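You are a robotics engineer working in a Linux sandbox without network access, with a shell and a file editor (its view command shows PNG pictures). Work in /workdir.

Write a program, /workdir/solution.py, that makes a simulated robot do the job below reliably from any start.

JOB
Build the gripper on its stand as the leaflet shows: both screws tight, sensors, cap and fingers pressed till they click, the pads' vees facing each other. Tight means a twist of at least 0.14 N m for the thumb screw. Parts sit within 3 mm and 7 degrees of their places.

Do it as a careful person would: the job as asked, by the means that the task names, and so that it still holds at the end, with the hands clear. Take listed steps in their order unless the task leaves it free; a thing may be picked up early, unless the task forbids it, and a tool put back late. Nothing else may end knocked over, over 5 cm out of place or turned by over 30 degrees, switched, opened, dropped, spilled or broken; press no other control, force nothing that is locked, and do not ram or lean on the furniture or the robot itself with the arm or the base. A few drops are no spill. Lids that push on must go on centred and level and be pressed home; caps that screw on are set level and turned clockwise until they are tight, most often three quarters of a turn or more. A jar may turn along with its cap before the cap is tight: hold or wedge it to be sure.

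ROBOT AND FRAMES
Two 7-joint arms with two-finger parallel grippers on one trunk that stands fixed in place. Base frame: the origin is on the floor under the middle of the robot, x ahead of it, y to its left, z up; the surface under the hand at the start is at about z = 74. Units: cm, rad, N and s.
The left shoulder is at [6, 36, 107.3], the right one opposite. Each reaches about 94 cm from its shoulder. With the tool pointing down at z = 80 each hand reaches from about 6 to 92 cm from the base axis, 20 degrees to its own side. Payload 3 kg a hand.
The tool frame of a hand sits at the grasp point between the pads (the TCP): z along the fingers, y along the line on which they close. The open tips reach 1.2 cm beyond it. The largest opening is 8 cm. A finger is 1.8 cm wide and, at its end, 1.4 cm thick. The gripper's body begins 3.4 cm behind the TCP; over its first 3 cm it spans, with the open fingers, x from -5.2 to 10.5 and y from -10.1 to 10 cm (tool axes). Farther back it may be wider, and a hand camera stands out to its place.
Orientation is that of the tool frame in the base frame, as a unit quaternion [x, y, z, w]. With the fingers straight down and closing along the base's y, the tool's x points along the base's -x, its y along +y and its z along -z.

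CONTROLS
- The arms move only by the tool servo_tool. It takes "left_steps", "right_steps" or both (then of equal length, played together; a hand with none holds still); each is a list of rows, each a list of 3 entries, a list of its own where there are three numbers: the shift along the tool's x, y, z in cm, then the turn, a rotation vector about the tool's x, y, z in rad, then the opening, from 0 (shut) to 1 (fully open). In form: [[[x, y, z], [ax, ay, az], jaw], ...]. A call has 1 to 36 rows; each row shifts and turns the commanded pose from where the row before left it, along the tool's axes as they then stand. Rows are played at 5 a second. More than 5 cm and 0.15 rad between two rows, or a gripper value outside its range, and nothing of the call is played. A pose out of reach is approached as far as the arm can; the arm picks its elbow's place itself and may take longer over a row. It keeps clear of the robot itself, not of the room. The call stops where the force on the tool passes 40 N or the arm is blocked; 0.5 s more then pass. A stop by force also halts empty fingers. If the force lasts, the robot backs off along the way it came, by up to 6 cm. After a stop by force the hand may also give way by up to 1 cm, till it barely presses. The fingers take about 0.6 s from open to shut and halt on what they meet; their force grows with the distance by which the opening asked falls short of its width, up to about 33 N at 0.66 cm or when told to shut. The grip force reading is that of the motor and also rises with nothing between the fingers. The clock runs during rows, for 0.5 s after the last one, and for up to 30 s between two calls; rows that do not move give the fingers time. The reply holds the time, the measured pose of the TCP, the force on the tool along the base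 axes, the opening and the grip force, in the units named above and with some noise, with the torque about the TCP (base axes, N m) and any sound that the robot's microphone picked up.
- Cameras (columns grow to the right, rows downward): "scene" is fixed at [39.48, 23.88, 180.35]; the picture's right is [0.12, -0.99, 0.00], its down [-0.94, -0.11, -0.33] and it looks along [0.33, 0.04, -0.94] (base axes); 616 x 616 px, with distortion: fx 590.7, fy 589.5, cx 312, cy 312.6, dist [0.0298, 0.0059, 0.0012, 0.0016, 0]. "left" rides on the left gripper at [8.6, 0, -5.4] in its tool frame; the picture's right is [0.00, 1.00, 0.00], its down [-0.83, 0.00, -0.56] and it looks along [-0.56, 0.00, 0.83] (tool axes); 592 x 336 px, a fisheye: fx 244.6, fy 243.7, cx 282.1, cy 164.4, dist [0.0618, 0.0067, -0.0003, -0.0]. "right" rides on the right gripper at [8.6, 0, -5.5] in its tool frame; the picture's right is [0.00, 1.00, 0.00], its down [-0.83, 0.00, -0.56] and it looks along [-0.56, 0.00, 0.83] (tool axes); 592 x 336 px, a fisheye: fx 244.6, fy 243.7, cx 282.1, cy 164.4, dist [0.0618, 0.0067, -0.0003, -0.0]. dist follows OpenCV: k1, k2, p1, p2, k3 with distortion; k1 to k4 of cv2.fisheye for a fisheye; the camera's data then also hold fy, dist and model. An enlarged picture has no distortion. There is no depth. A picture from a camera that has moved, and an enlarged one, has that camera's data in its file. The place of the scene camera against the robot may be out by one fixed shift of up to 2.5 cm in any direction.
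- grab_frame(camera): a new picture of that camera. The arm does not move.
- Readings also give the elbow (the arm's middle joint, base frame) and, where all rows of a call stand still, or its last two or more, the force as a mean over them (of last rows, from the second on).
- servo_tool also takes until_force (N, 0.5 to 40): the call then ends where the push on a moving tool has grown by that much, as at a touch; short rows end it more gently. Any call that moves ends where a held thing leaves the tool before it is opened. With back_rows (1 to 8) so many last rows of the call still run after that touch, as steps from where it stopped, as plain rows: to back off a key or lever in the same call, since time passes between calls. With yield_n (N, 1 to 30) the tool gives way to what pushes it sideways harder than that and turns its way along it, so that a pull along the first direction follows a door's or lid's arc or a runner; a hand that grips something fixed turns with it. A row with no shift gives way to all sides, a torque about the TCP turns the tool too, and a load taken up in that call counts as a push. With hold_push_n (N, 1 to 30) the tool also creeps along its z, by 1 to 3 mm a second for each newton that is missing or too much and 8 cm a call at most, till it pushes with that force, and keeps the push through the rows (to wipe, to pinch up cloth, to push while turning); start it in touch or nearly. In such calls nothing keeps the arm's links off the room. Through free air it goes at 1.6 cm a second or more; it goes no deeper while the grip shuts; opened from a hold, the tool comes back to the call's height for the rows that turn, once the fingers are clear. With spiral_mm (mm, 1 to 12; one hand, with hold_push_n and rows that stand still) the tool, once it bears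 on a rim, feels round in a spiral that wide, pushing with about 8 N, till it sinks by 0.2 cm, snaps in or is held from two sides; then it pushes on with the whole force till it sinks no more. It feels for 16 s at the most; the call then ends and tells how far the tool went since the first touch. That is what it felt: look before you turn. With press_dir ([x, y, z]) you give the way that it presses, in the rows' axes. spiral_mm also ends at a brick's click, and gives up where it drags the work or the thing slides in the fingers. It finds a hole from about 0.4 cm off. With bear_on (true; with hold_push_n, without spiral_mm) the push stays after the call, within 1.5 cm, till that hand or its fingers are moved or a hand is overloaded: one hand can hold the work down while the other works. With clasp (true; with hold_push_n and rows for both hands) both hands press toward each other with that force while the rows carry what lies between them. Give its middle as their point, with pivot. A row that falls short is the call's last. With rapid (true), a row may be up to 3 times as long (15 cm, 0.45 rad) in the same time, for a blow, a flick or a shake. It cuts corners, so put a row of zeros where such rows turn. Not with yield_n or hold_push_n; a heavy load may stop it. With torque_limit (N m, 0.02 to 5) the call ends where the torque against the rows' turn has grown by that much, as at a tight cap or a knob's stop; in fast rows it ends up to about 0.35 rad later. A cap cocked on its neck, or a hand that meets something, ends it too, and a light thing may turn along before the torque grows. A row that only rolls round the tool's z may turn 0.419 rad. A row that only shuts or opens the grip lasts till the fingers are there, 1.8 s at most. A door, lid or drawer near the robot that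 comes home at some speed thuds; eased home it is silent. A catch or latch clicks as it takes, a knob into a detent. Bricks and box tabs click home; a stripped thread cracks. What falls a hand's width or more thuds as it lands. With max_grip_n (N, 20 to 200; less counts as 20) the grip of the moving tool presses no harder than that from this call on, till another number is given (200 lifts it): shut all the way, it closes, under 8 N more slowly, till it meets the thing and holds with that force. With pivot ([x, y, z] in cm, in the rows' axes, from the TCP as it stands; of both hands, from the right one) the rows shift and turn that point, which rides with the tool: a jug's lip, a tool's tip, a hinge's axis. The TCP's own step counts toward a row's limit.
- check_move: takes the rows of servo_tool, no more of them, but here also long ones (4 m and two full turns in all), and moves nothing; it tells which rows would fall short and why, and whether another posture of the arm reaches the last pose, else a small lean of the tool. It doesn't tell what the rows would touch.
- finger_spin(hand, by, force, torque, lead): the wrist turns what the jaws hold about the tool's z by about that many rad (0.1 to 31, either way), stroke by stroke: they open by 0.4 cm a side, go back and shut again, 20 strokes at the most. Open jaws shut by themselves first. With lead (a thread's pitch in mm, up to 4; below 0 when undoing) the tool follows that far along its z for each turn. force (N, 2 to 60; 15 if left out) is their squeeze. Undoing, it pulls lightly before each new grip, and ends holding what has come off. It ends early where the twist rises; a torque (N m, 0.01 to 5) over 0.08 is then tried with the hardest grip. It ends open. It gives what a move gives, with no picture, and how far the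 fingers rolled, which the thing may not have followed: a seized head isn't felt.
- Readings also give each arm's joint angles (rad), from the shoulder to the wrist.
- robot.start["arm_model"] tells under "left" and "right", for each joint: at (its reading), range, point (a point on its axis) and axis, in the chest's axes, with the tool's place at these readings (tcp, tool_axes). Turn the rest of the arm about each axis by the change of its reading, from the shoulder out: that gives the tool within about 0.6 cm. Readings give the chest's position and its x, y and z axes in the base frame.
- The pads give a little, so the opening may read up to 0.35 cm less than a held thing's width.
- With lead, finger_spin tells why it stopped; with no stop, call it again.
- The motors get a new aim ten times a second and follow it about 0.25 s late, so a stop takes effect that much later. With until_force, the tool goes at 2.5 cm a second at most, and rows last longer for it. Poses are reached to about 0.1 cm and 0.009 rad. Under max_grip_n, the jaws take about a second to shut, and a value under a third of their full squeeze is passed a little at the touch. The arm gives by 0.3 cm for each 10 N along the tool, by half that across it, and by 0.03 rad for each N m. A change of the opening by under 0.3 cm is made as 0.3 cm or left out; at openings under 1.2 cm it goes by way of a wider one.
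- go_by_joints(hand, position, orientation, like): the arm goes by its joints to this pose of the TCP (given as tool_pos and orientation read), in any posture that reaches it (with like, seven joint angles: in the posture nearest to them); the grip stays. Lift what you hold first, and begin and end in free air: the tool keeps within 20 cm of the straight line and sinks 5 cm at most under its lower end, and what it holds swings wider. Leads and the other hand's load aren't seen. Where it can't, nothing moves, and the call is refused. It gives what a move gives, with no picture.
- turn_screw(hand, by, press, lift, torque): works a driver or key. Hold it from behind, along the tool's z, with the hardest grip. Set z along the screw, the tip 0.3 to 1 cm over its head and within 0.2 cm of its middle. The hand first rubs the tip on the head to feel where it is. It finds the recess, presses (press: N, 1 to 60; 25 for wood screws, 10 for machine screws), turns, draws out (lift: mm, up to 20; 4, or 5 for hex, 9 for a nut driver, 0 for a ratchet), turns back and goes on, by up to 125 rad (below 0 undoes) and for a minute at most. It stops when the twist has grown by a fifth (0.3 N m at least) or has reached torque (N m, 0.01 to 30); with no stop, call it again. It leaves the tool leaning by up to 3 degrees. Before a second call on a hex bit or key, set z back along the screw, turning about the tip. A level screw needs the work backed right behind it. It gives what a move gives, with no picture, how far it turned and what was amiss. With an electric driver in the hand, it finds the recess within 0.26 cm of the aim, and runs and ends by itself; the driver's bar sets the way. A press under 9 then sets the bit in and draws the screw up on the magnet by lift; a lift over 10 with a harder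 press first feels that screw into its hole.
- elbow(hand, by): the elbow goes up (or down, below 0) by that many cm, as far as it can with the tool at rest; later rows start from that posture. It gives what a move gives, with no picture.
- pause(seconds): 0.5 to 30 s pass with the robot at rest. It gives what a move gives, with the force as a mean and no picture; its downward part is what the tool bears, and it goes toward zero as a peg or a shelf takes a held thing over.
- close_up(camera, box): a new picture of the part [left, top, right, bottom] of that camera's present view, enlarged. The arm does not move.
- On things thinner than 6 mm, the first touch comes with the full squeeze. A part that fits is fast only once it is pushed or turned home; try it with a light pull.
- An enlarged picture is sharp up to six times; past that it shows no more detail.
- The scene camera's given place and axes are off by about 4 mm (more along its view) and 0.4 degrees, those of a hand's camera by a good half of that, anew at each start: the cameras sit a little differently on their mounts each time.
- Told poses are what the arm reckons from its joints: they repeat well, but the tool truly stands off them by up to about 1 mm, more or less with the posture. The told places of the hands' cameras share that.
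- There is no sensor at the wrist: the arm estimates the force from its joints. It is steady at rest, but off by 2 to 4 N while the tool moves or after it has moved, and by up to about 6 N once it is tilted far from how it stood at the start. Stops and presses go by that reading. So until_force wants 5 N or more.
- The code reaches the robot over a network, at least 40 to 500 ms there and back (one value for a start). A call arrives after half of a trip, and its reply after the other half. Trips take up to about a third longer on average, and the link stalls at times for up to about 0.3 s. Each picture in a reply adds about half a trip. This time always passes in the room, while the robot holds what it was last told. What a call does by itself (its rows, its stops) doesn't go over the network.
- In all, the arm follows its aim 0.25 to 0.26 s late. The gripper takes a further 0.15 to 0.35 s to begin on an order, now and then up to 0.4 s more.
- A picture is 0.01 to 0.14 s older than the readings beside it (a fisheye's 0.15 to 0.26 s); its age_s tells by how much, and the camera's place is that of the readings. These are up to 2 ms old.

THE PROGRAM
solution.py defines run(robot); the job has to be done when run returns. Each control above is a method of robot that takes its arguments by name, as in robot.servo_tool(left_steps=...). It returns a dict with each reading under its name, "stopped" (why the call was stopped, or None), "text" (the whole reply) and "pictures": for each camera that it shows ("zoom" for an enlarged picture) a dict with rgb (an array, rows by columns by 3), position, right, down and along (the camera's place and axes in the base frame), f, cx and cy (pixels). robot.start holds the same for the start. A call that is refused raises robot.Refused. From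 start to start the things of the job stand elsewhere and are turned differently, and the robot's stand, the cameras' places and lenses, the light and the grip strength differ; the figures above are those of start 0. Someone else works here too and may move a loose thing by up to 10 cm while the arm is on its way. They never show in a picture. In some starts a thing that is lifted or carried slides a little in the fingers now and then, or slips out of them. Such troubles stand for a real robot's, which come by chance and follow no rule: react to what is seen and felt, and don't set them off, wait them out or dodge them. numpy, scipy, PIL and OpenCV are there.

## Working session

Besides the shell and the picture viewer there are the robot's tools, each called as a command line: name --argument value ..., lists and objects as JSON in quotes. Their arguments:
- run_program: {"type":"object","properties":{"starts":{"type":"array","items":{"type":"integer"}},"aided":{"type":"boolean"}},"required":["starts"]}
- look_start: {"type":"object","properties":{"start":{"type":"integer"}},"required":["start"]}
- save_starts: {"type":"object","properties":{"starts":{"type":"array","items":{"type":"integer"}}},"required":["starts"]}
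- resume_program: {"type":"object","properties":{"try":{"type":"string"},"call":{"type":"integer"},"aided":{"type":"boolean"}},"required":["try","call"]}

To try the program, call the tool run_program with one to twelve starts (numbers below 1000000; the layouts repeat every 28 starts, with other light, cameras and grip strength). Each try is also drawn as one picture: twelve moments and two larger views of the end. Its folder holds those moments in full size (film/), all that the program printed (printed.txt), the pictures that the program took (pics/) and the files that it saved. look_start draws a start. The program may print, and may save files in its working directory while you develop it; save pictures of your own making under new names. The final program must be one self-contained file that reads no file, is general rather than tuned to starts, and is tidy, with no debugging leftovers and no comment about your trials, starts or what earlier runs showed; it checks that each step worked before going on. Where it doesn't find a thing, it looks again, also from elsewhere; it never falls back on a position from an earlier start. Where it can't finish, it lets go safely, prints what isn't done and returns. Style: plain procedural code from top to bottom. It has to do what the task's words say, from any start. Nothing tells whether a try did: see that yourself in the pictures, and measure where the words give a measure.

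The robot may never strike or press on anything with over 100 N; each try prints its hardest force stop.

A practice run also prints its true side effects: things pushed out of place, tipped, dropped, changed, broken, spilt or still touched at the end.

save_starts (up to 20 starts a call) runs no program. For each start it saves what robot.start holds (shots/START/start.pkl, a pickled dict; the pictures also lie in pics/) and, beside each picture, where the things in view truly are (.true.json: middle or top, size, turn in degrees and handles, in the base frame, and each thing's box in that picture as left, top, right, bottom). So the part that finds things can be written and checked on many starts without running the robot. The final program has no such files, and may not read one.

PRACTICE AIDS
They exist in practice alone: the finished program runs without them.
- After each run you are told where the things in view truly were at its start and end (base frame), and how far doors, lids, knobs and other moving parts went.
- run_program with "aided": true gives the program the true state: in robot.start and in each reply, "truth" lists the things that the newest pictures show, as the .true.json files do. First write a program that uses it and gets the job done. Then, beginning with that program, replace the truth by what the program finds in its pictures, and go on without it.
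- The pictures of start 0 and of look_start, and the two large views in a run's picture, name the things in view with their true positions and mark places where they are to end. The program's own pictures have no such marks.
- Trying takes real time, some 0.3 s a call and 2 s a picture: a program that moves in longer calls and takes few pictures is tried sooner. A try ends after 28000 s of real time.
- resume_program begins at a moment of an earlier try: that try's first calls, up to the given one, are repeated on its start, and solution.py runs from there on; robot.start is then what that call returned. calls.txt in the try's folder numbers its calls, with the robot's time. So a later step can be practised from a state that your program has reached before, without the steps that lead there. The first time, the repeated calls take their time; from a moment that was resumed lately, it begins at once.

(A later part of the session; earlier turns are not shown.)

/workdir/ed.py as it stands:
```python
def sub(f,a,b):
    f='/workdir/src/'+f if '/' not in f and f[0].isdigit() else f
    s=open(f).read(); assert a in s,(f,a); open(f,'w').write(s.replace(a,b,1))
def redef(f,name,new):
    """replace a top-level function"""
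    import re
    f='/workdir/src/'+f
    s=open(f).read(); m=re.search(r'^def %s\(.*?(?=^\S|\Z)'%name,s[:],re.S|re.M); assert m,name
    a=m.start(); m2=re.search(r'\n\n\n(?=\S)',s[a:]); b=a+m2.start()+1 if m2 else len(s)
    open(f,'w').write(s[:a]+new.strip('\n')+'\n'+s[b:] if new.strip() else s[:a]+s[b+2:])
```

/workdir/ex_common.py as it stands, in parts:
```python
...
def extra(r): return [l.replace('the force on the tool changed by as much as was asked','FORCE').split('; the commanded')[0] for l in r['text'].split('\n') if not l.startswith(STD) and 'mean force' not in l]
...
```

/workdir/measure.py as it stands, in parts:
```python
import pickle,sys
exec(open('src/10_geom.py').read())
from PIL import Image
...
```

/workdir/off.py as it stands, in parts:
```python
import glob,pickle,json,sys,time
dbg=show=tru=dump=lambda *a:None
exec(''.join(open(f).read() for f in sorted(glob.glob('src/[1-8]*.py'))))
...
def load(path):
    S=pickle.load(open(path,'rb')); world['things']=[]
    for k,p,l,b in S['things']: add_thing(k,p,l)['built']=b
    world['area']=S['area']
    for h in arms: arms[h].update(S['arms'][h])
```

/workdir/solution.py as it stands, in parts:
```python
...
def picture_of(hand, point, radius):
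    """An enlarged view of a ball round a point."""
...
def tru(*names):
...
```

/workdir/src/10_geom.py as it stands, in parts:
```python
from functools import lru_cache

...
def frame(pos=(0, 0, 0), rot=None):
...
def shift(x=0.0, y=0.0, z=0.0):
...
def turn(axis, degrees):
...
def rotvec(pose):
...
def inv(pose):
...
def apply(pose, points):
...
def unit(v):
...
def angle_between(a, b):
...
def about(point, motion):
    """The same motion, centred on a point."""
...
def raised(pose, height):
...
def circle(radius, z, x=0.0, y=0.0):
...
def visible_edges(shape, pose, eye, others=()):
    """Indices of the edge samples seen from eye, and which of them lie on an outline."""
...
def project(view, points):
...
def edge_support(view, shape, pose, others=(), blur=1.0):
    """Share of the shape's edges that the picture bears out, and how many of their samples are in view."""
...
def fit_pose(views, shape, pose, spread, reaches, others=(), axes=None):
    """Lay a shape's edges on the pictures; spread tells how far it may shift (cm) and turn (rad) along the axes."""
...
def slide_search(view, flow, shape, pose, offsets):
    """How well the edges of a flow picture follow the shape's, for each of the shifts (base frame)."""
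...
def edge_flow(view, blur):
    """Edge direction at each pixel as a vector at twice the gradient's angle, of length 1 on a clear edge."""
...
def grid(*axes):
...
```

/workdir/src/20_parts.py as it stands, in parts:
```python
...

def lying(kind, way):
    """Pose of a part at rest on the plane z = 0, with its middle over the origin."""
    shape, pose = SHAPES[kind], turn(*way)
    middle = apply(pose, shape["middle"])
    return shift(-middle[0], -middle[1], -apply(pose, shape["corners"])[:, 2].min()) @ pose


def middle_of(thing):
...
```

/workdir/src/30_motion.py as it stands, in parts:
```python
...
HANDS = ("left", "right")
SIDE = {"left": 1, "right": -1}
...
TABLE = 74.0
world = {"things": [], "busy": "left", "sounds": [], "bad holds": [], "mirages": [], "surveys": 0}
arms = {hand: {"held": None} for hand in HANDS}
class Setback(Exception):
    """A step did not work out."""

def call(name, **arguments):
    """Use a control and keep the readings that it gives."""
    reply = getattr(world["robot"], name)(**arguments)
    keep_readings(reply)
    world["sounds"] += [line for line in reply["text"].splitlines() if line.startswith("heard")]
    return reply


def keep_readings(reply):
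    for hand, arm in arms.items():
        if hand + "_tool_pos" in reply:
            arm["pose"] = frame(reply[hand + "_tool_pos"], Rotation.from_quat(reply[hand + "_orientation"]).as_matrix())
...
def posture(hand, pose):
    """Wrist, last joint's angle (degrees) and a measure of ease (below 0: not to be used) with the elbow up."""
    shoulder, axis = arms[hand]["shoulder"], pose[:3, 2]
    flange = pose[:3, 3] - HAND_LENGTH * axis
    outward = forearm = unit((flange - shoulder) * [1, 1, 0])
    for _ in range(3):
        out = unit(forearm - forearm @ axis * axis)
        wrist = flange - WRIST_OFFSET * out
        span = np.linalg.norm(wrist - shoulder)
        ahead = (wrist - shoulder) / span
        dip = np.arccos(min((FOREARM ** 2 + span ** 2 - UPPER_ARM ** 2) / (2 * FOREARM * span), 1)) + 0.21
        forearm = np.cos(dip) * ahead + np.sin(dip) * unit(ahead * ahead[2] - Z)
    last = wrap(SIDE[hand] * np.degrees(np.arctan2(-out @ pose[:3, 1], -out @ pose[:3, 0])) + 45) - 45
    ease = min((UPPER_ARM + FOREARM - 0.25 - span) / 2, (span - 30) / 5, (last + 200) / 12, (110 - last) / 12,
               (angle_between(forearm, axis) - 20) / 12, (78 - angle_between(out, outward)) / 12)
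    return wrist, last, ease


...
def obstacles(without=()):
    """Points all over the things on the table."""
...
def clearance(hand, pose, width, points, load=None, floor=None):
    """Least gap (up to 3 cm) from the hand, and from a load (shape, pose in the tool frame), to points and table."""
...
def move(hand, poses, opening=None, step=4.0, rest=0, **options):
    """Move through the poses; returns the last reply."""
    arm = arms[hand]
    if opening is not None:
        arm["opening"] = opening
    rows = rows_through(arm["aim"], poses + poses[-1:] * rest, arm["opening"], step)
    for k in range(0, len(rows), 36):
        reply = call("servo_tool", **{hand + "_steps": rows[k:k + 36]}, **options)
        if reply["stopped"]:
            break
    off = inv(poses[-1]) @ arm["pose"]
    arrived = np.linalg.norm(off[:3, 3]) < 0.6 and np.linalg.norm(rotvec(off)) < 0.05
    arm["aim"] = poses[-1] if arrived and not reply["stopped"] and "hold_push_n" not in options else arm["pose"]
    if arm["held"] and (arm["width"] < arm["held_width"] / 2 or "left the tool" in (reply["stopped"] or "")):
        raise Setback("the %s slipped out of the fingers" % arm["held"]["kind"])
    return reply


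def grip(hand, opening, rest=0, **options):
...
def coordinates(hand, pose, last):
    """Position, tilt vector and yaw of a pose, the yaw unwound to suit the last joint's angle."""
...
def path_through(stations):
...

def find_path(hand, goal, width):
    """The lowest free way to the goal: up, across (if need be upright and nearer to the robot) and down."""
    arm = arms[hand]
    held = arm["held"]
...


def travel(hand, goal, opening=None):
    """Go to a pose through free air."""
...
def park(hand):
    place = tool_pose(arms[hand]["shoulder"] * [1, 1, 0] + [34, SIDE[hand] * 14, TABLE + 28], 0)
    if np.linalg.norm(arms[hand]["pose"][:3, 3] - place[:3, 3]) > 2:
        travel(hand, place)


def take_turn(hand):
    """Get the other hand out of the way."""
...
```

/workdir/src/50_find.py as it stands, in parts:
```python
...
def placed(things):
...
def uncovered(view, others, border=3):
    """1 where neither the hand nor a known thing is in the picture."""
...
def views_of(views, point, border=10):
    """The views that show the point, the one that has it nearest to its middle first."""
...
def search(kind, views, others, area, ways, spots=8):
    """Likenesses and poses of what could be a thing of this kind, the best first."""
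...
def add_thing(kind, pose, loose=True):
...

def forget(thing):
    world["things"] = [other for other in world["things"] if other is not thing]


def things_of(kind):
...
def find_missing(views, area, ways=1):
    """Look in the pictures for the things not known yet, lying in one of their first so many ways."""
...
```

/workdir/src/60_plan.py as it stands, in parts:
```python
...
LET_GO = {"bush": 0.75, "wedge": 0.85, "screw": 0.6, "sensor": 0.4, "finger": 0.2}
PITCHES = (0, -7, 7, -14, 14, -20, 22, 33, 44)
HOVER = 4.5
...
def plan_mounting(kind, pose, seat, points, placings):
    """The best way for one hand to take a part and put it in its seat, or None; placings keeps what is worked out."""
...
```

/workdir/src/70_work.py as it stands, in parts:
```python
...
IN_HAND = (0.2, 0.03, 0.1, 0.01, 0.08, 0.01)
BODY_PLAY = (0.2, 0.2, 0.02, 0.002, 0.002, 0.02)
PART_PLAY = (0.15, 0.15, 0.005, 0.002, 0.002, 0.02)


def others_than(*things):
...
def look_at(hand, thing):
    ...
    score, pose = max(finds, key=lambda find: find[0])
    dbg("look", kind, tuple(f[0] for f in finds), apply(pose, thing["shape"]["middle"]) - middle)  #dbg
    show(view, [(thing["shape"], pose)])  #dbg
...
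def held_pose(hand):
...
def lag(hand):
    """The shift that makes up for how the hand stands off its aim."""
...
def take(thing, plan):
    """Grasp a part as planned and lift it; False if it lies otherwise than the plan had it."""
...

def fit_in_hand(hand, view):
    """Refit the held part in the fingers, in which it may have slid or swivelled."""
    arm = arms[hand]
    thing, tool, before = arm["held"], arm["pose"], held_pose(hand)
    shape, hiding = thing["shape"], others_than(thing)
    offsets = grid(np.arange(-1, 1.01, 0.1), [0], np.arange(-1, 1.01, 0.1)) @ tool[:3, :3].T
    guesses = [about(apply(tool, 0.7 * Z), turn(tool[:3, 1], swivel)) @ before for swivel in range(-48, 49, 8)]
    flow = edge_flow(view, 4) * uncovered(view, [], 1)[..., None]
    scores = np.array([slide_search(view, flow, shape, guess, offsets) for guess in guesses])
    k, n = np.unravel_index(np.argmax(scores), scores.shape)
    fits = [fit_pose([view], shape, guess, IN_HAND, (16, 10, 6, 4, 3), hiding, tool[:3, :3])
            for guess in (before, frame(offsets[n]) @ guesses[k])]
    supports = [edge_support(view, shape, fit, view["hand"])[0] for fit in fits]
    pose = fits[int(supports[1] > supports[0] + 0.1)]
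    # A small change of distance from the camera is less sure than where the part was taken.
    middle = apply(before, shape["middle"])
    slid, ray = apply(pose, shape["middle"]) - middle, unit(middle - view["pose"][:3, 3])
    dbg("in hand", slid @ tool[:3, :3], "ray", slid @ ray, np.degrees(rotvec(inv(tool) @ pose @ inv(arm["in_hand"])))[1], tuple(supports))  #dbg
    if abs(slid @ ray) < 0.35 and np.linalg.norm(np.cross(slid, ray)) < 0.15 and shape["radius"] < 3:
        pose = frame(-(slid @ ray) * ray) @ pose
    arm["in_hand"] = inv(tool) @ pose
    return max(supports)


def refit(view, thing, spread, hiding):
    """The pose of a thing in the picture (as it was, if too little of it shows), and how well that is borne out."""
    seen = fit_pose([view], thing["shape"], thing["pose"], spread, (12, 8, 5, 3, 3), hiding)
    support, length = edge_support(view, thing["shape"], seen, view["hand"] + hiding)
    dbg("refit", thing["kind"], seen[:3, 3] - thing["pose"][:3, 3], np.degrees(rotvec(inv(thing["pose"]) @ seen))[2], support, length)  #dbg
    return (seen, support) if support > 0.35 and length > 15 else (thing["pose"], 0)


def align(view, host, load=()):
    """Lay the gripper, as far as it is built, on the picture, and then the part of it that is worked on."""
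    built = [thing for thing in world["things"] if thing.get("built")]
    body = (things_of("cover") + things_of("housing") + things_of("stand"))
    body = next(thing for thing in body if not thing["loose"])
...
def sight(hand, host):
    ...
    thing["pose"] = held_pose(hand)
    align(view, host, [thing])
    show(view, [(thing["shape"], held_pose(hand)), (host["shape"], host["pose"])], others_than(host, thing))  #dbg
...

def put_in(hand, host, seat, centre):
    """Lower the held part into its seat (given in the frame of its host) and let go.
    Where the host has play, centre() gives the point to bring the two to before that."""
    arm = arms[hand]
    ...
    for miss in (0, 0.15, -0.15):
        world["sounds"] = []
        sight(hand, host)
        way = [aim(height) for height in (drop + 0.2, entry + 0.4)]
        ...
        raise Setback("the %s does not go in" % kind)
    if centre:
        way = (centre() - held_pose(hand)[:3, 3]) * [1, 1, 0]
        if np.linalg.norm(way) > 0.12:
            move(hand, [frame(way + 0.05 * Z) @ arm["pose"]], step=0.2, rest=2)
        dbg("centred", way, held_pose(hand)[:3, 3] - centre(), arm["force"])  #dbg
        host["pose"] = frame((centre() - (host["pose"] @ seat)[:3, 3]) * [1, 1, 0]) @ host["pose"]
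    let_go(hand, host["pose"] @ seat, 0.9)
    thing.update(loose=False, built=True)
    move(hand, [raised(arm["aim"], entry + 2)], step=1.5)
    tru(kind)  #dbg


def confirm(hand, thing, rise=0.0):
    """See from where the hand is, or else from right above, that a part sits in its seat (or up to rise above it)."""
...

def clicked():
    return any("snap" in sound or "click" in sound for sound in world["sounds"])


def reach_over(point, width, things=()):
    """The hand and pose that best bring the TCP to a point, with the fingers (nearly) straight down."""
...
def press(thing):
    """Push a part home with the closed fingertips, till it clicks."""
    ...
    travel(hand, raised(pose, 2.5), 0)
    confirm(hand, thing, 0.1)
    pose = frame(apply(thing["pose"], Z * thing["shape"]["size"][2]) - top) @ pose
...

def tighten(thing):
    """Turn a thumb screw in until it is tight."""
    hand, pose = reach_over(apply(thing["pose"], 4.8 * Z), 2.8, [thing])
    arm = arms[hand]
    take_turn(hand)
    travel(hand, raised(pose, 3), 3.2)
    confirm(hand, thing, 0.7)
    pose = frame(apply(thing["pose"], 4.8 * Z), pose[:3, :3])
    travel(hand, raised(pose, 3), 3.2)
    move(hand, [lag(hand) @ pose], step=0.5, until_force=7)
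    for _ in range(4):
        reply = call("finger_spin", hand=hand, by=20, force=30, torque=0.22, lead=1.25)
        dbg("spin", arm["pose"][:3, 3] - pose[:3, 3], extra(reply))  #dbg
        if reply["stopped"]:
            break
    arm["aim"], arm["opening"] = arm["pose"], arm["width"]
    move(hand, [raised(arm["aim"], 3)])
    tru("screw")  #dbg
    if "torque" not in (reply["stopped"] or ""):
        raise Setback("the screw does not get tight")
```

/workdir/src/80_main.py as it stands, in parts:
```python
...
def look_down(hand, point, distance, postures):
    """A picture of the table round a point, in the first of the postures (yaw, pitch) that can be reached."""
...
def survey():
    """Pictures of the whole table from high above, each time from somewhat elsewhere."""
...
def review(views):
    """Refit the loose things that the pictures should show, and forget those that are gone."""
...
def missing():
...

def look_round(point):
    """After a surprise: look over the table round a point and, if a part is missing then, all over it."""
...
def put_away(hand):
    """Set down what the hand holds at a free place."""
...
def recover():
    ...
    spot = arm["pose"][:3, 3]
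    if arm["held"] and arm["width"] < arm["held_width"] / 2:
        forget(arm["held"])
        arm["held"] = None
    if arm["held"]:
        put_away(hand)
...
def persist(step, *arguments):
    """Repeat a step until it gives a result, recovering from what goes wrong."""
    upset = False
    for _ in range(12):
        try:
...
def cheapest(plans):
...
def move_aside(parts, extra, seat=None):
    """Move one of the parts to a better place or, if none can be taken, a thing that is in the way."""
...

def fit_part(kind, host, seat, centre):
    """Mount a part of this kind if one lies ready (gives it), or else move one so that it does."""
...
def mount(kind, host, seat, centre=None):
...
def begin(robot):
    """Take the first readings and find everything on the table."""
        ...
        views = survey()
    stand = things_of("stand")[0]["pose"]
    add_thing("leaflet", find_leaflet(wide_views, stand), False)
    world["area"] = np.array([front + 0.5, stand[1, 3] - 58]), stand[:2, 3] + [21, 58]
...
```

```bash
cd /workdir; cat ed.py; cp -r src /tmp/src_021; python3 - <<'E'
import sys; sys.path.insert(0,'/workdir')
from ed import *
M='src/30_motion.py'
sub(M,'''world = {"things": [], "busy": "left", "sounds": [], "bad holds": [], "mirages": [], "surveys": 0}''',
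'''world = {"things": [], "built": {}, "fast": set(), "step": None, "busy": "left", "bad holds": [], "mirages": [],
         "surveys": 0}''')
redef(M,'call','''def call(name, **arguments):
    """Use a control and keep the readings that it gives. A click tells that the part being mounted is home."""
    try:
        reply = getattr(world["robot"], name)(**arguments)
    except world["robot"].Refused as refusal:
        raise Setback("%s was refused (%s)" % (name, refusal))
    keep_readings(reply)
    if re.search("^heard.*(snap|click)", reply["text"], re.MULTILINE):
        world["fast"].add(world["step"])
    return reply
''')
sub(M,'(span - 30) / 5','(span - 25) / 5')
sub(M,'(angle_between(forearm, axis) - 20) / 12','(angle_between(forearm, axis) - 16) / 14')
sub(M,'''        raise Setback("the %s slipped out of the fingers" % arm["held"]["kind"])
''','''        thing, arm["held"] = arm["held"], None
        forget(thing)
        raise Setback("the %s slipped out of the fingers" % thing["kind"])
''')
redef(M,'find_path','''def routes(shoulder, start, end):
    """Up, across and down: the lowest ways first, then upright and nearer to the robot, then detours at random."""
    chance = np.random.default_rng(0)
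    for k, (back, height) in enumerate([(0, 0), (0, 8), (0, 12), (0, 16), (8, 12), (8, 20), (0, 22), (18, 20)] * 25):
        tops = [np.r_[c[:2], max(c[2], TABLE + height), c[3:]] for c in (start, end)]
        turns = [np.r_[c[:3] - back * unit((c[:3] - shoulder) * [1, 1, 0]), 0, 0, c[5]] for c in tops] * bool(back)
        if k > 7:
            turns = [c + chance.normal([0, 0, 3, 0, 0, 0], [5, 5, 3, 0.25, 0.25, 20]) for c in turns or tops]
        yield [start, tops[0], *turns, tops[1], end]


def find_path(hand, goal, width):
    """A free way to the goal; it may only be tight near its ends."""
    arm = arms[hand]
    held = arm["held"]
    points, load = obstacles([held]), held and (held["shape"], arm["in_hand"])
    start = coordinates(hand, arm["aim"], np.degrees(arm["joints"][6]))
    end = coordinates(hand, goal, posture(hand, goal)[1])
    ends = [(pose[:3, 3], clearance(hand, pose, width, points, load) - 0.1) for pose in (arm["aim"], goal)]
    least_ease = min(0, posture(hand, arm["aim"])[2], posture(hand, goal)[2])

    def need(pose):
        return min(1.2, *[gap + 0.5 * max(np.linalg.norm(pose[:3, 3] - place) - 5, 0) for place, gap in ends])

    for slack in (0.1, 0.6):
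        for stations in routes(arm["shoulder"], start, end):
            poses = path_through(stations)
            if all(posture(hand, pose)[2] > least_ease - slack for pose in poses) and all(
                    clearance(hand, pose, width, points, load) > need(pose) for pose in poses[::3] + poses):
                return poses + [goal]
    raise Setback("no free way for the %s hand" % hand)
''')
sub(M,'[34, SIDE[hand] * 14, TABLE + 28]','[36, SIDE[hand] * 14, TABLE + 28]')
sub('src/10_geom.py','from functools import lru_cache','import re\nfrom functools import lru_cache')

F='src/50_find.py'
redef(F,'forget','''def forget(thing):
    world["things"] = [other for other in world["things"] if other is not thing]
    world["built"] = {step: other for step, other in world["built"].items() if other is not thing}
''')
P='src/60_plan.py'
sub(P,'PITCHES = (0, -7, 7, -14, 14, -20, 22, 33, 44)','PITCHES = (0, -7, 7, -14, 14, -20, 21, 27, 33, 39, 45)')

W='src/70_work.py'
sub(W,'''    built = [thing for thing in world["things"] if thing.get("built")]
''','''    built = [thing for step, thing in world["built"].items() if step != "stand"]
''')
sub(W,'''        world["sounds"] = []
''','')
sub(W,'''    thing.update(loose=False, built=True)
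''','''    thing["loose"], world["built"][world["step"]] = False, thing
''')
redef(W,'clicked','''def clicked():
    return world["step"] in world["fast"]
''')
redef(W,'tighten','''def tighten(thing):
    """Turn a thumb screw in until it is down and the twist has risen."""
    hand, pose = reach_over(apply(thing["pose"], 4.8 * Z), 2.8, [thing])
    arm = arms[hand]
    take_turn(hand)
    travel(hand, raised(pose, 3), 3.2)
    rise = confirm(hand, thing, (0.7, 0.35, 0))
    pose = frame(apply(thing["pose"], (4.1 + rise) * Z), pose[:3, :3])
    travel(hand, raised(pose, 3), 3.2)
    move(hand, [lag(hand) @ pose], step=0.5, until_force=7)
    for _ in range(6):
        reply = call("finger_spin", hand=hand, by=20, force=40, torque=TWIST, lead=1.25)
        dbg("spin", arm["pose"][:3, 3] - pose[:3, 3], extra(reply))  #dbg
        tight = "torque" in (reply["stopped"] or "") and arm["pose"][2, 3] < pose[2, 3] - rise + 0.3
        if tight:
            break
    arm["aim"], arm["opening"] = arm["pose"], arm["width"]
    if tight:
        # The twist reads roughly, so a last stroke with the hardest grip makes sure of it.
        stroke = turn(Z, 25 if arm["joints"][6] * SIDE[hand] < -0.8 * SIDE[hand] else -25)
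        move(hand, [arm["aim"] @ turn(Z, -25)], 2.8)
        grip(hand, 0, rest=2)
        reply = move(hand, [arm["aim"] @ turn(Z, a) for a in range(5, 26, 5)])
        dbg("stroke", reply[hand + "_wrist_torque"], np.degrees(arm["joints"][6]), extra(reply))  #dbg
        grip(hand, 3.2, rest=2)
    move(hand, [raised(arm["aim"], 3)])
    if confirm(hand, thing, (0, 0.35, 0.7)) > 0.2 or not tight:
        raise Setback("the screw does not get tight")
''')
sub(W,'''        stroke = turn(Z, 25 if arm["joints"][6] * SIDE[hand] < -0.8 * SIDE[hand] else -25)
''','')
sub(W,'PART_PLAY = (0.15, 0.15, 0.005, 0.002, 0.002, 0.02)\n','PART_PLAY = (0.15, 0.15, 0.005, 0.002, 0.002, 0.02)\nTWIST = 0.18  # N m\n')
E
grep -n "sounds\|\"built\"" src/*.py ex_common.py off.py
```

```text
def sub(f,a,b):
    f='/workdir/src/'+f if '/' not in f and f[0].isdigit() else f
    s=open(f).read(); assert a in s,(f,a); open(f,'w').write(s.replace(a,b,1))
def redef(f,name,new):
    """replace a top-level function"""
    import re
    f='/workdir/src/'+f
    s=open(f).read(); m=re.search(r'^def %s\(.*?(?=^\S|\Z)'%name,s[:],re.S|re.M); assert m,name
    a=m.start(); m2=re.search(r'\n\n\n(?=\S)',s[a:]); b=a+m2.start()+1 if m2 else len(s)
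    open(f,'w').write(s[:a]+new.strip('\n')+'\n'+s[b:] if new.strip() else s[:a]+s[b+2:])
src/30_motion.py:11:world = {"things": [], "built": {}, "fast": set(), "step": None, "busy": "left", "bad holds": [], "mirages": [],
src/30_motion.py:24:    world["sounds"] += [line for line in reply["text"].splitlines() if line.startswith("heard")]
src/70_work.py:113:    built = [thing for thing in world["things"] if thing.get("built")]
src/70_work.py:167:        world["sounds"] = []
src/70_work.py:218:    return any("snap" in sound or "click" in sound for sound in world["sounds"])Traceback (most recent call last):
  File "<stdin>", line 7, in <module>
  File "/workdir/ed.py", line 8, in redef
    s=open(f).read(); m=re.search(r'^def %s\(.*?(?=^\S|\Z)'%name,s[:],re.S|re.M); assert m,name
      ~~~~^^^
FileNotFoundError: [Errno 2] No such file or directory: '/workdir/src/src/30_motion.py'
```

```bash
cd /workdir; cp /tmp/src_021/* src/; sed -i "s#    f='/workdir/src/'+f\$#    f='/workdir/src/'+f.split('/')[-1]#" ed.py; python3 - <<'E'
import sys; sys.path.insert(0,'/workdir')
from ed import *
M='src/30_motion.py'
sub(M,'''world = {"things": [], "busy": "left", "sounds": [], "bad holds": [], "mirages": [], "surveys": 0}''',
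'''world = {"things": [], "built": {}, "fast": set(), "step": None, "busy": "left", "bad holds": [], "mirages": [],
         "surveys": 0}''')
redef(M,'call','''def call(name, **arguments):
    """Use a control and keep the readings that it gives. A click tells that the part being mounted is home."""
    try:
        reply = getattr(world["robot"], name)(**arguments)
    except world["robot"].Refused as refusal:
        raise Setback("%s was refused (%s)" % (name, refusal))
    keep_readings(reply)
    if re.search("^heard.*(snap|click)", reply["text"], re.MULTILINE):
        world["fast"].add(world["step"])
    return reply
''')
sub(M,'(span - 30) / 5','(span - 25) / 5')
sub(M,'(angle_between(forearm, axis) - 20) / 12','(angle_between(forearm, axis) - 16) / 14')
sub(M,'''        raise Setback("the %s slipped out of the fingers" % arm["held"]["kind"])
''','''        thing, arm["held"] = arm["held"], None
        forget(thing)
        raise Setback("the %s slipped out of the fingers" % thing["kind"])
''')
redef(M,'find_path','''def routes(shoulder, start, end):
    """Up, across and down: the lowest ways first, then upright and nearer to the robot, then detours at random."""
    chance = np.random.default_rng(0)
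    for k, (back, height) in enumerate([(0, 0), (0, 8), (0, 12), (0, 16), (8, 12), (8, 20), (0, 22), (18, 20)] * 25):
        tops = [np.r_[c[:2], max(c[2], TABLE + height), c[3:]] for c in (start, end)]
        turns = [np.r_[c[:3] - back * unit((c[:3] - shoulder) * [1, 1, 0]), 0, 0, c[5]] for c in tops] * bool(back)
        if k > 7:
            turns = [c + chance.normal([0, 0, 3, 0, 0, 0], [5, 5, 3, 0.25, 0.25, 20]) for c in turns or tops]
        yield [start, tops[0], *turns, tops[1], end]


def find_path(hand, goal, width):
    """A free way to the goal; it may only be tight near its ends."""
    arm = arms[hand]
    held = arm["held"]
    points, load = obstacles([held]), held and (held["shape"], arm["in_hand"])
    start = coordinates(hand, arm["aim"], np.degrees(arm["joints"][6]))
    end = coordinates(hand, goal, posture(hand, goal)[1])
    ends = [(pose[:3, 3], clearance(hand, pose, width, points, load) - 0.1) for pose in (arm["aim"], goal)]
    least_ease = min(0, posture(hand, arm["aim"])[2], posture(hand, goal)[2])

    def need(pose):
        return min(1.2, *[gap + 0.5 * max(np.linalg.norm(pose[:3, 3] - place) - 5, 0) for place, gap in ends])

    for slack in (0.1, 0.6):
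        for stations in routes(arm["shoulder"], start, end):
            poses = path_through(stations)
            if all(posture(hand, pose)[2] > least_ease - slack for pose in poses) and all(
                    clearance(hand, pose, width, points, load) > need(pose) for pose in poses):
                return poses + [goal]
    raise Setback("no free way for the %s hand" % hand)
''')
sub(M,'[34, SIDE[hand] * 14, TABLE + 28]','[36, SIDE[hand] * 14, TABLE + 28]')
sub('src/10_geom.py','from functools import lru_cache','import re\nfrom functools import lru_cache')

F='src/50_find.py'
redef(F,'forget','''def forget(thing):
    world["things"] = [other for other in world["things"] if other is not thing]
    world["built"] = {step: other for step, other in world["built"].items() if other is not thing}
''')
P='src/60_plan.py'
sub(P,'PITCHES = (0, -7, 7, -14, 14, -20, 22, 33, 44)','PITCHES = (0, -7, 7, -14, 14, -20, 21, 27, 33, 39, 45)')

sub('src/20_parts.py','''

def lying(''','''
# The steps of the leaflet: the kind of part, what it goes into, and its seat in the frame of that.
STEPS = {"housing": ("housing", "stand", shift(z=3)), "piston": ("piston", "housing", shift(z=1.0)),
         "bush": ("bush", "piston", shift(z=1.4)), "wedge": ("wedge", "piston", shift(z=2.4)),
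         "first jaw": ("jaw", "housing", shift(-2.85, 0, 3.4)),
         "second jaw": ("jaw", "housing", shift(2.85, 0, 3.4) @ turn(Z, 180)),
         "cover": ("cover", "housing", shift(z=4.8)),
         "first screw": ("screw", "cover", shift(-4.2, -2.05, -0.7)),
         "second screw": ("screw", "cover", shift(4.2, 2.05, -0.7)), "cap": ("cap", "cover", shift(z=0.1)),
         "first sensor": ("sensor", "cover", shift(-4.2, 2.05, -1.52)),
         "second sensor": ("sensor", "cover", shift(4.2, -2.05, -1.52)),
         "first finger": ("finger", "first jaw", shift(z=2.05)), "second finger": ("finger", "second jaw", shift(z=2.05)),
         "first pad": ("pad", "first finger", shift(z=4.6)), "second pad": ("pad", "second finger", shift(z=4.6))}
# How far above its place a part may stand before it is pressed or screwed home.
RISES = {"screw": (0.7, 0.35, 0), "cap": (0.2, 0), "sensor": (0.2, 0), "finger": (0.1,)}


def lying(''')

W='src/70_work.py'
sub(W,'PART_PLAY = (0.15, 0.15, 0.005, 0.002, 0.002, 0.02)\n','PART_PLAY = (0.15, 0.15, 0.005, 0.002, 0.002, 0.02)\nSEATED = (0.12, 0.12, 0.02, 0.02, 0.02, 0.03)\nTWIST = 0.17  # N m\n')
redef(W,'fit_in_hand','''def fit_in_hand(hand, view):
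    """Refit the held part in the fingers, in which it may have slid or swivelled."""
    arm = arms[hand]
    thing, tool, before = arm["held"], arm["pose"], held_pose(hand)
    shape, hiding, pinch = thing["shape"], others_than(thing), apply(tool, 0.7 * Z)
    offsets = grid(np.arange(-1, 1.01, 0.1), [0], np.arange(-1, 1.01, 0.1)) @ tool[:3, :3].T
    guesses = [about(pinch, turn(tool[:3, 1], swivel)) @ before for swivel in range(-48, 49, 8)]
    flow = edge_flow(view, 4) * uncovered(view, [], 1)[..., None]
    scores = np.array([slide_search(view, flow, shape, guess, offsets) for guess in guesses])
    k, n = np.unravel_index(np.argmax(scores - 0.15 * np.linalg.norm(offsets, axis=1)), scores.shape)
    fits = [fit_pose([view], shape, guess, IN_HAND, (16, 10, 6, 4, 3), hiding, tool[:3, :3])
            for guess in (before, frame(offsets[n]) @ guesses[k])]
    supports = [edge_support(view, shape, fit, view["hand"]) for fit in fits]
    longest = max(length for _, length in supports)
    merits = [support * length / longest - 0.15 * np.linalg.norm(apply(fit @ inv(before), pinch) - pinch)
              for fit, (support, length) in zip(fits, supports)]
    pose = fits[int(merits[1] > merits[0] + 0.1)]
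    # A small change of distance from the camera is less sure than where the part was taken.
    middle = apply(before, shape["middle"])
    slid, ray = apply(pose, shape["middle"]) - middle, unit(middle - view["pose"][:3, 3])
    dbg("in hand", slid @ tool[:3, :3], "ray", slid @ ray, np.degrees(rotvec(inv(tool) @ pose @ inv(arm["in_hand"])))[1], tuple(merits), "TRUE", err(thing, before, tool))  #dbg
    keep("hand", view, thing, before, tool=tool, hold=arm["hold"])  #dbg
    if abs(slid @ ray) < 0.35 and np.linalg.norm(np.cross(slid, ray)) < 0.15 and shape["radius"] < 3:
        pose = frame(-(slid @ ray) * ray) @ pose
    arm["in_hand"] = inv(tool) @ pose
''')
redef(W,'refit','''def refit(view, thing, spread, hiding):
    """The pose of a thing in the picture (as it was, if too little of it shows), and how well that is borne out."""
    seen = fit_pose([view], thing["shape"], thing["pose"], spread, (12, 8, 5, 3, 3), hiding)
    support, length = edge_support(view, thing["shape"], seen, view["hand"] + hiding)
    dbg("refit", thing["kind"], seen[:3, 3] - thing["pose"][:3, 3], np.degrees(rotvec(inv(thing["pose"]) @ seen))[2], support, int(length))  #dbg
    return (seen, support) if support > 0.35 and length > 15 else (thing["pose"], 0)
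''')
redef(W,'align','''def align(view, load=(), host=None):
    """Lay the gripper, as far as it is built, on the picture, and then the part of it that is worked on."""
    built = world["built"]
    body = built.get("cover") or built.get("housing") or built["stand"]
    change = refit(view, body, BODY_PLAY, others_than(body, *load) + placed(load))[0] @ inv(body["pose"])
    for thing in built.values():
        thing["pose"] = change @ thing["pose"]
    if host and host is not body:
        host["pose"] = refit(view, host, PART_PLAY, others_than(host, *load) + placed(load))[0]
''')
sub(W,'align(view, host, [thing])','align(view, [thing], host)')
sub(W,'''        world["sounds"] = []
''','')
sub(W,'''    thing.update(loose=False, built=True)
''','''    thing["loose"], world["built"][world["step"]] = False, thing
''')
sub(W,'''    tru(kind)  #dbg
''','')
redef(W,'confirm','''def seated(view, thing, rises):
    """How well a picture shows a part in its seat, at which of the rises above its place, and how far aside."""
    finds = []
    for rise in rises:
        standing = dict(thing, pose=raised(thing["pose"], rise))
        pose, support = refit(view, standing, SEATED, others_than(thing))
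        aside = apply(pose - standing["pose"], thing["shape"]["middle"])
        finds.append((support - 2 * np.linalg.norm(aside) ** 2 * (thing["kind"] not in SLIDING), rise, aside * [1, 1, 0]))
    return max(finds, key=lambda find: find[0])


def confirm(hand, thing):
    """See from where the hand is, or else from above, that a part sits in its seat; gives its rise above its place."""
    for postures in (None, [(135, 15), (90, 15), (45, 15), (0, 15)], [(0, 15), (45, 15), (90, 15)]):
        if postures:
            look_down(hand, middle_of(thing), 24, postures)
        view = picture_of(hand, middle_of(thing), 6)
        align(view)
        support, rise, aside = seated(view, thing, RISES.get(thing["kind"], (0,)))
        dbg("confirm", thing["kind"], support, rise, aside, "TRUE", err(thing))  #dbg
        keep("seat", view, thing, thing["pose"])  #dbg
        show(view, [(thing["shape"], frame(aside + rise * Z) @ thing["pose"])], others_than(thing))  #dbg
        if support > 0.35:
            thing["pose"] = frame(aside) @ thing["pose"]
            return rise
    forget(thing)
    raise Setback("the %s is not in its seat" % thing["kind"])
''')
sub(W,'TWIST = ','SLIDING = ("jaw", "finger", "pad")\nTWIST = ')
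redef(W,'clicked','''def clicked():
    return world["step"] in world["fast"]
''')
sub(W,'confirm(hand, thing, 0.1)','confirm(hand, thing)')
redef(W,'tighten','''def tighten(thing):
    """Turn a thumb screw in until it is down and the twist has risen."""
    hand, pose = reach_over(apply(thing["pose"], 4.8 * Z), 2.8, [thing])
    arm = arms[hand]
    take_turn(hand)
    travel(hand, raised(pose, 3), 3.2)
    rise = confirm(hand, thing)
    pose = frame(apply(thing["pose"], (4.1 + rise) * Z), pose[:3, :3])
    travel(hand, raised(pose, 3), 3.2)
    move(hand, [lag(hand) @ pose], step=0.5, until_force=7)
    for _ in range(6):
        reply = call("finger_spin", hand=hand, by=20, force=40, torque=TWIST, lead=1.25)
        dbg("spin", arm["pose"][:3, 3] - pose[:3, 3], extra(reply))  #dbg
        tight = "torque" in (reply["stopped"] or "")
        if tight:
            break
    arm["aim"], arm["opening"] = arm["pose"], arm["width"]
    if tight:
        # The twist reads roughly, so a last stroke with the hardest grip makes sure of it.
        reply = move(hand, [arm["aim"] @ turn(Z, -25)], 2.8)
        reply = grip(hand, 0, rest=2)
        dbg("stroke", reply[hand + "_wrist_torque"][2], reply[hand + "_gripper_force"], np.degrees(arm["joints"][6]))  #dbg
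        reply = move(hand, [arm["aim"] @ turn(Z, a) for a in range(5, 26, 5)])
        dbg("stroke", reply[hand + "_wrist_torque"][2], extra(reply))  #dbg
        grip(hand, 3.2, rest=2)
    move(hand, [raised(arm["aim"], 3)])
    if confirm(hand, thing) > 0.2 or not tight:
        raise Setback("the screw does not get tight")
''')
sub(W,'''        reply = move(hand, [arm["aim"] @ turn(Z, -25)], 2.8)''','''        move(hand, [arm["aim"] @ turn(Z, -25)], 2.8)''')

Q='src/80_main.py'
redef(Q,'look_round','''def find_in_seat(views):
    """The part that is being mounted may have been overlooked in its seat, or have fallen into it."""
    kind, host, seat = STEPS[world["step"]]
    if kind in missing() and world["step"] not in world["built"]:
        thing = add_thing(kind, world["built"][host]["pose"] @ seat, False)
        supports = [seated(view, thing, RISES.get(kind, (0,)))[0] for view in views_of(views, middle_of(thing))]
        dbg("in seat?", tuple(supports), "TRUE", err(thing))  #dbg
        if supports and np.mean(supports) > 0.4:
            world["built"][world["step"]] = thing
        else:
            forget(thing)


def look_round(point):
    """After a surprise: look over the table round a point and, if a part is missing then, all over it."""
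    hand = min(HANDS, key=lambda hand: np.linalg.norm(arms[hand]["shoulder"] - point) - 10 * (hand == world["busy"]))
    views = look_down(hand, point, 32, [(135, 22), (90, 22), (45, 22), (0, 10)])
    views += look_down(hand, point, 28, [(45, 5), (0, 5), (90, 5)])
    review(views)
    find_missing(views, (point[:2] - 16, point[:2] + 16), 9)
    for view in views:  #dbg
        show(view, placed(world["things"]))  #dbg
        keep("round", view, None, point)  #dbg
    if missing() and world["step"]:
        find_in_seat(views)
    if missing():
        views = survey()
        review(views)
        find_missing(views, world["area"], 9)
    dbg("missing", missing())  #dbg
''')
sub(Q,'''    if arm["held"] and arm["width"] < arm["held_width"] / 2:
        forget(arm["held"])
        arm["held"] = None
''','')
sub(Q,'for _ in range(12):','for _ in range(16):')
redef(Q,'fit_part','''def sliding_place(step):
    """Where the jaw, finger and pad of a step belong, seen from above."""
    return apply(world["built"]["cover"]["pose"], STEPS[step.split()[0] + " jaw"][2][:3, 3])


def fit_part(step):
    """Put the part of a step in its seat if one lies ready, or else move one so that it does."""
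    kind, host, seat = STEPS[step]
    host, parts = world["built"][host], [thing for thing in things_of(kind) if thing["loose"]]
    if not parts:
        raise Setback("no %s is to be seen" % kind)
    goal = host["pose"] @ seat
    plan, thing = cheapest([(plan_mounting(kind, part["pose"], goal, obstacles([part]), {}), part) for part in parts])
    if not plan:
        return move_aside(parts, np.zeros((0, 3)), goal)
    dbg(">>", kind, plan["hand"], plan["hold"]["name"])  #dbg
    if take(thing, plan):
        put_in(plan["hand"], host, inv(host["pose"]) @ plan["goal"])
        thing["pose"] = host["pose"] @ seat
''')
redef(Q,'mount','''def mount(step):
    """Get on with a step of the leaflet; tells whether it is done."""
    if step not in world["built"]:
        return fit_part(step)
    thing = world["built"][step]
    if thing["kind"] == "screw":
        tighten(thing)
    elif thing["kind"] in RISES and not clicked():
        press(thing)
    else:
        confirm(world["busy"], thing)
    dump(step.replace(" ", "_"))  #dbg
    return True
''')
sub(Q,'''    stand = things_of("stand")[0]["pose"]
    add_thing("leaflet"''','''    world["built"]["stand"] = things_of("stand")[0]
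    stand = world["built"]["stand"]["pose"]
    add_thing("leaflet"''')
redef(Q,'build','')
redef(Q,'run','''def leave():
    """Put down what is held and get the hands clear."""
    for hand in sorted(HANDS, key=lambda hand: hand != world["busy"]):
        try:
            if arms[hand]["held"]:
                put_away(hand)
            park(hand)
        except Setback as setback:
            print("Setback:", setback)


def run(robot):
    to_do = list(STEPS)
    try:
        begin(robot)
        persist(clear_stand)
        while to_do:
            world["step"] = to_do[0]
            persist(mount, to_do[0])
            to_do.pop(0)
        print("The gripper is built.")
    except Setback as setback:
        print("Not finished (%s). Still to be mounted: %s." % (setback, ", ".join(to_do)))
    leave()
''')
sub(W,'''def put_in(hand, host, seat, centre):
    """Lower the held part into its seat (given in the frame of its host) and let go.
    Where the host has play, centre() gives the point to bring the two to before that."""''','''def put_in(hand, host, seat):
    """Lower the held part into its seat (given in the frame of its host) and let go."""''')
sub(W,'''    if centre:
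        way = (centre() - held_pose(hand)[:3, 3]) * [1, 1, 0]
''','''    if host["kind"] in SLIDING:
        centre = sliding_place(world["step"])
        way = (centre - held_pose(hand)[:3, 3]) * [1, 1, 0]
''')
sub(W,'- centre(), arm','- centre, arm')
sub(W,'frame((centre() - ','frame((centre - ')
E
cat > ex_common.py <<'E'


import pickle,time,os,re
np.set_printoptions(precision=2,suppress=True,linewidth=200)
STD=('t:','left_tool','left_ori','left_ft','left_wr','left_gr','left_joint ','left_elb','right_tool','right_ori','right_ft','right_wr','right_gr','right_joint ','right_elb','chest','left joints','right joints','stops so far','truth')
def extra(r): return [l.replace('the force on the tool changed by as much as was asked','FORCE').split('; the commanded')[0] for l in r['text'].split('\n') if not l.startswith(STD) and 'mean force' not in l]
def fmt(a):
    if isinstance(a,(float,np.floating)): return '%.2f'%a
    if isinstance(a,tuple): return '('+' '.join(map(fmt,a))+')'
    return str(a)
def dbg(*a): open('log.txt','a').write('%d:%d '%(NCALL[0],NSHOW[0]+1)+re.sub(r' +',' ',re.sub(r'(?<!\d)0\.(?=\d)','.',' '.join(map(fmt,a)))).replace('stopped in row','row').replace('it sank and bears again, or is held from two sides','SANK').replace('tool went since the first touch','went').replace('the twist at the wrist rose to the torque asked for','TIGHT')+'\n')
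TRUTH={'now':[]}
def err(thing,pose=None,tool=None):
    """true middle minus assumed (in tool axes if given), and true tilt"""
    pose=thing['pose'] if pose is None else pose; m=apply(pose,thing['shape']['middle'])
    C=[t for t in TRUTH['now'] if t['name'].split()[-1].replace('plate','cover')==thing['kind']]
    if not C: return None
    t=min(C,key=lambda t:np.linalg.norm(t['centre']-m)); d=t['centre']-m
    return (d if tool is None else d@tool[:3,:3]),t.get('tilt')
def keep(tag,view,thing,pose,**more):
    v={k:view[k] for k in('pose','f','centre','camera','table')}; v['jpg']=cv2.imencode('.jpg',view['rgb'].astype(np.uint8),[1,95])[1]
    a=arms[view['camera']]
    pickle.dump(dict(more,view=v,tool_pose=view['hand'][0][1],width=a['width'],kind=thing and thing['kind'],pose=pose,truth=TRUTH['now'],step=world['step'],things=[(t['kind'],t['pose'],t['loose']) for t in world['things'] if t is not thing]),open('k_%s_%03d_%d.pkl'%(tag,NCALL[0],NSHOW[0]),'wb'))
NSHOW=[0]
def show(view,items,others=()):
    im=np.ascontiguousarray(view['rgb'].clip(0,255).astype(np.uint8))
    for shape,pose in items:
        idx,o=visible_edges(shape,pose,view['pose'][:3,3],[i for i in items if i[1] is not pose]+list(others)+view['hand'])
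        for p,oo in zip(project(view,apply(pose,shape['edges'][idx,:3])),o):
            if abs(p).max()<5000: cv2.circle(im,(int(p[0]*16),int(p[1]*16)),14,(0,255,255) if oo else (255,0,255),-1,cv2.LINE_AA,4)
    NSHOW[0]+=1; cv2.imwrite('v%03d.jpg'%NSHOW[0],im[...,::-1])
def dump(tag):
    T=world['things']; B={id(t):s for s,t in world['built'].items()}
    pickle.dump({'things':[(t['kind'],t['pose'],t['loose'],B.get(id(t))) for t in T],'area':world.get('area'),'fast':world['fast'],'busy':world['busy'],'arms':{h:{k:a[k] for k in('aim','opening','mount','table','lens') if k in a} for h,a in arms.items()}},open('state_%03d_%s.pkl'%(NCALL[0],tag),'wb'))
def load(path):
    S=pickle.load(open(path,'rb'))
    for k,p,l,b in S['things']:
        t=add_thing(k,p,l)
        if b: world['built'][b]=t
    for k in('area','fast','busy'): world[k]=S[k]
    for h in arms: arms[h].update(S['arms'][h])
NCALL=[0]; _call=call
def call(name,**a):
    NCALL[0]+=1
    r=_call(name,**a)
    if name=='close_up': TRUTH['now']=r.get('truth') or []
    odd=[l for l in r['text'].split('\n') if l.startswith('heard')]
    if odd or (r['stopped'] and 'until_force' not in a and 'hold_push_n' not in a and name=='servo_tool'): dbg('**',name,odd,(r['stopped'] or '')[:150])
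    return r
def resume(robot,path):
    world['robot']=robot; keep_readings(robot.start)
    for h,a in arms.items(): a['shoulder']=np.array([6,36*SIDE[h],107.3])
    load(path); NCALL[0]=int(os.path.basename(path)[6:9])
E
sed -i 's/dbg=show=tru=dump=/dbg=show=err=keep=dump=/' off.py
python3 - <<'E'
import sys; sys.path.insert(0,'/workdir')
from ed import *
sub('src/70_work.py','''    dbg("look", kind, tuple(f[0] for f in finds), apply(pose, thing["shape"]["middle"]) - middle)''','''    dbg("look", kind, tuple(f[0] for f in finds), apply(pose, thing["shape"]["middle"]) - middle, "TRUE", err(thing, pose))''')
s=open('off.py').read()
s=s.replace("for k,p,l,b in S['things']: add_thing(k,p,l)['built']=b","world['built']={}\n    for k,p,l,b in S['things']:\n        t=add_thing(k,p,l)\n        if b or k=='stand': world['built'][b or k]=t")
open('off.py','w').write(s)
E
./build.sh ex_common.py; grep -n "tru(" src/*.py; python3 -m pyflakes solution.py 2>&1 | head; sed -n '/^def mount/,$p' src/80_main.py
```

```text
python3.13: No module named pyflakes
def mount(step):
    """Get on with a step of the leaflet; tells whether it is done."""
    if step not in world["built"]:
        return fit_part(step)
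    thing = world["built"][step]
    if thing["kind"] == "screw":
        tighten(thing)
    elif thing["kind"] in RISES and not clicked():
        press(thing)
    else:
        confirm(world["busy"], thing)
    dump(step.replace(" ", "_"))  #dbg
    return True


def begin(robot):
    """Take the first readings and find everything on the table."""
    world["robot"] = robot
    keep_readings(robot.start)
    chest = frame(robot.start["chest position"], np.array(robot.start["chest axes"]).T)
    for hand, arm in arms.items():
        arm.update(aim=arm["pose"], opening=arm["width"], mount=np.eye(4), lens=robot.start["pictures"][hand],
                   shoulder=apply(chest, robot.start["arm_model"][hand]["point"][0]))
    wide_views = []
    for hand, arm in arms.items():
        take_turn(hand)
        travel(hand, tool_pose([58, SIDE[hand] * 18, TABLE + 38], 0, -8), 8)
        calibrate(hand)
        wide_views.append(picture(hand, (114, 0, 450, 336)))
    views = survey()
    for hand, arm in arms.items():
        own = [view for view in views if view["camera"] == hand]
        arm["table"] = np.median([table_colour(view) for view in own], 0)
        for view in own:
            view["table"] = arm["table"]
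    front = find_front_edge(views)
    while not discover("stand", views, ((front + 1, -55), (94, 66)), 1):
        if world["surveys"] > 3:
            raise Setback("the stand is not to be seen")
        views = survey()
    world["built"]["stand"] = things_of("stand")[0]
    stand = world["built"]["stand"]["pose"]
    add_thing("leaflet", find_leaflet(wide_views, stand), False)
    world["area"] = np.array([front + 0.5, stand[1, 3] - 58]), stand[:2, 3] + [21, 58]
    find_missing(views, world["area"])
    dbg("missing", missing())  #dbg
    if missing():
        find_missing(survey(), world["area"], 9)
    dump("survey")  #dbg


def leave():
    """Put down what is held and get the hands clear."""
    for hand in sorted(HANDS, key=lambda hand: hand != world["busy"]):
        try:
            if arms[hand]["held"]:
                put_away(hand)
            park(hand)
        except Setback as setback:
            print("Setback:", setback)


def run(robot):
    to_do = list(STEPS)
    try:
        begin(robot)
        persist(clear_stand)
        while to_do:
            world["step"] = to_do[0]
            persist(mount, to_do[0])
            to_do.pop(0)
        print("The gripper is built.")
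    except Setback as setback:
        print("Not finished (%s). Still to be mounted: %s." % (setback, ", ".join(to_do)))
    leave()
```

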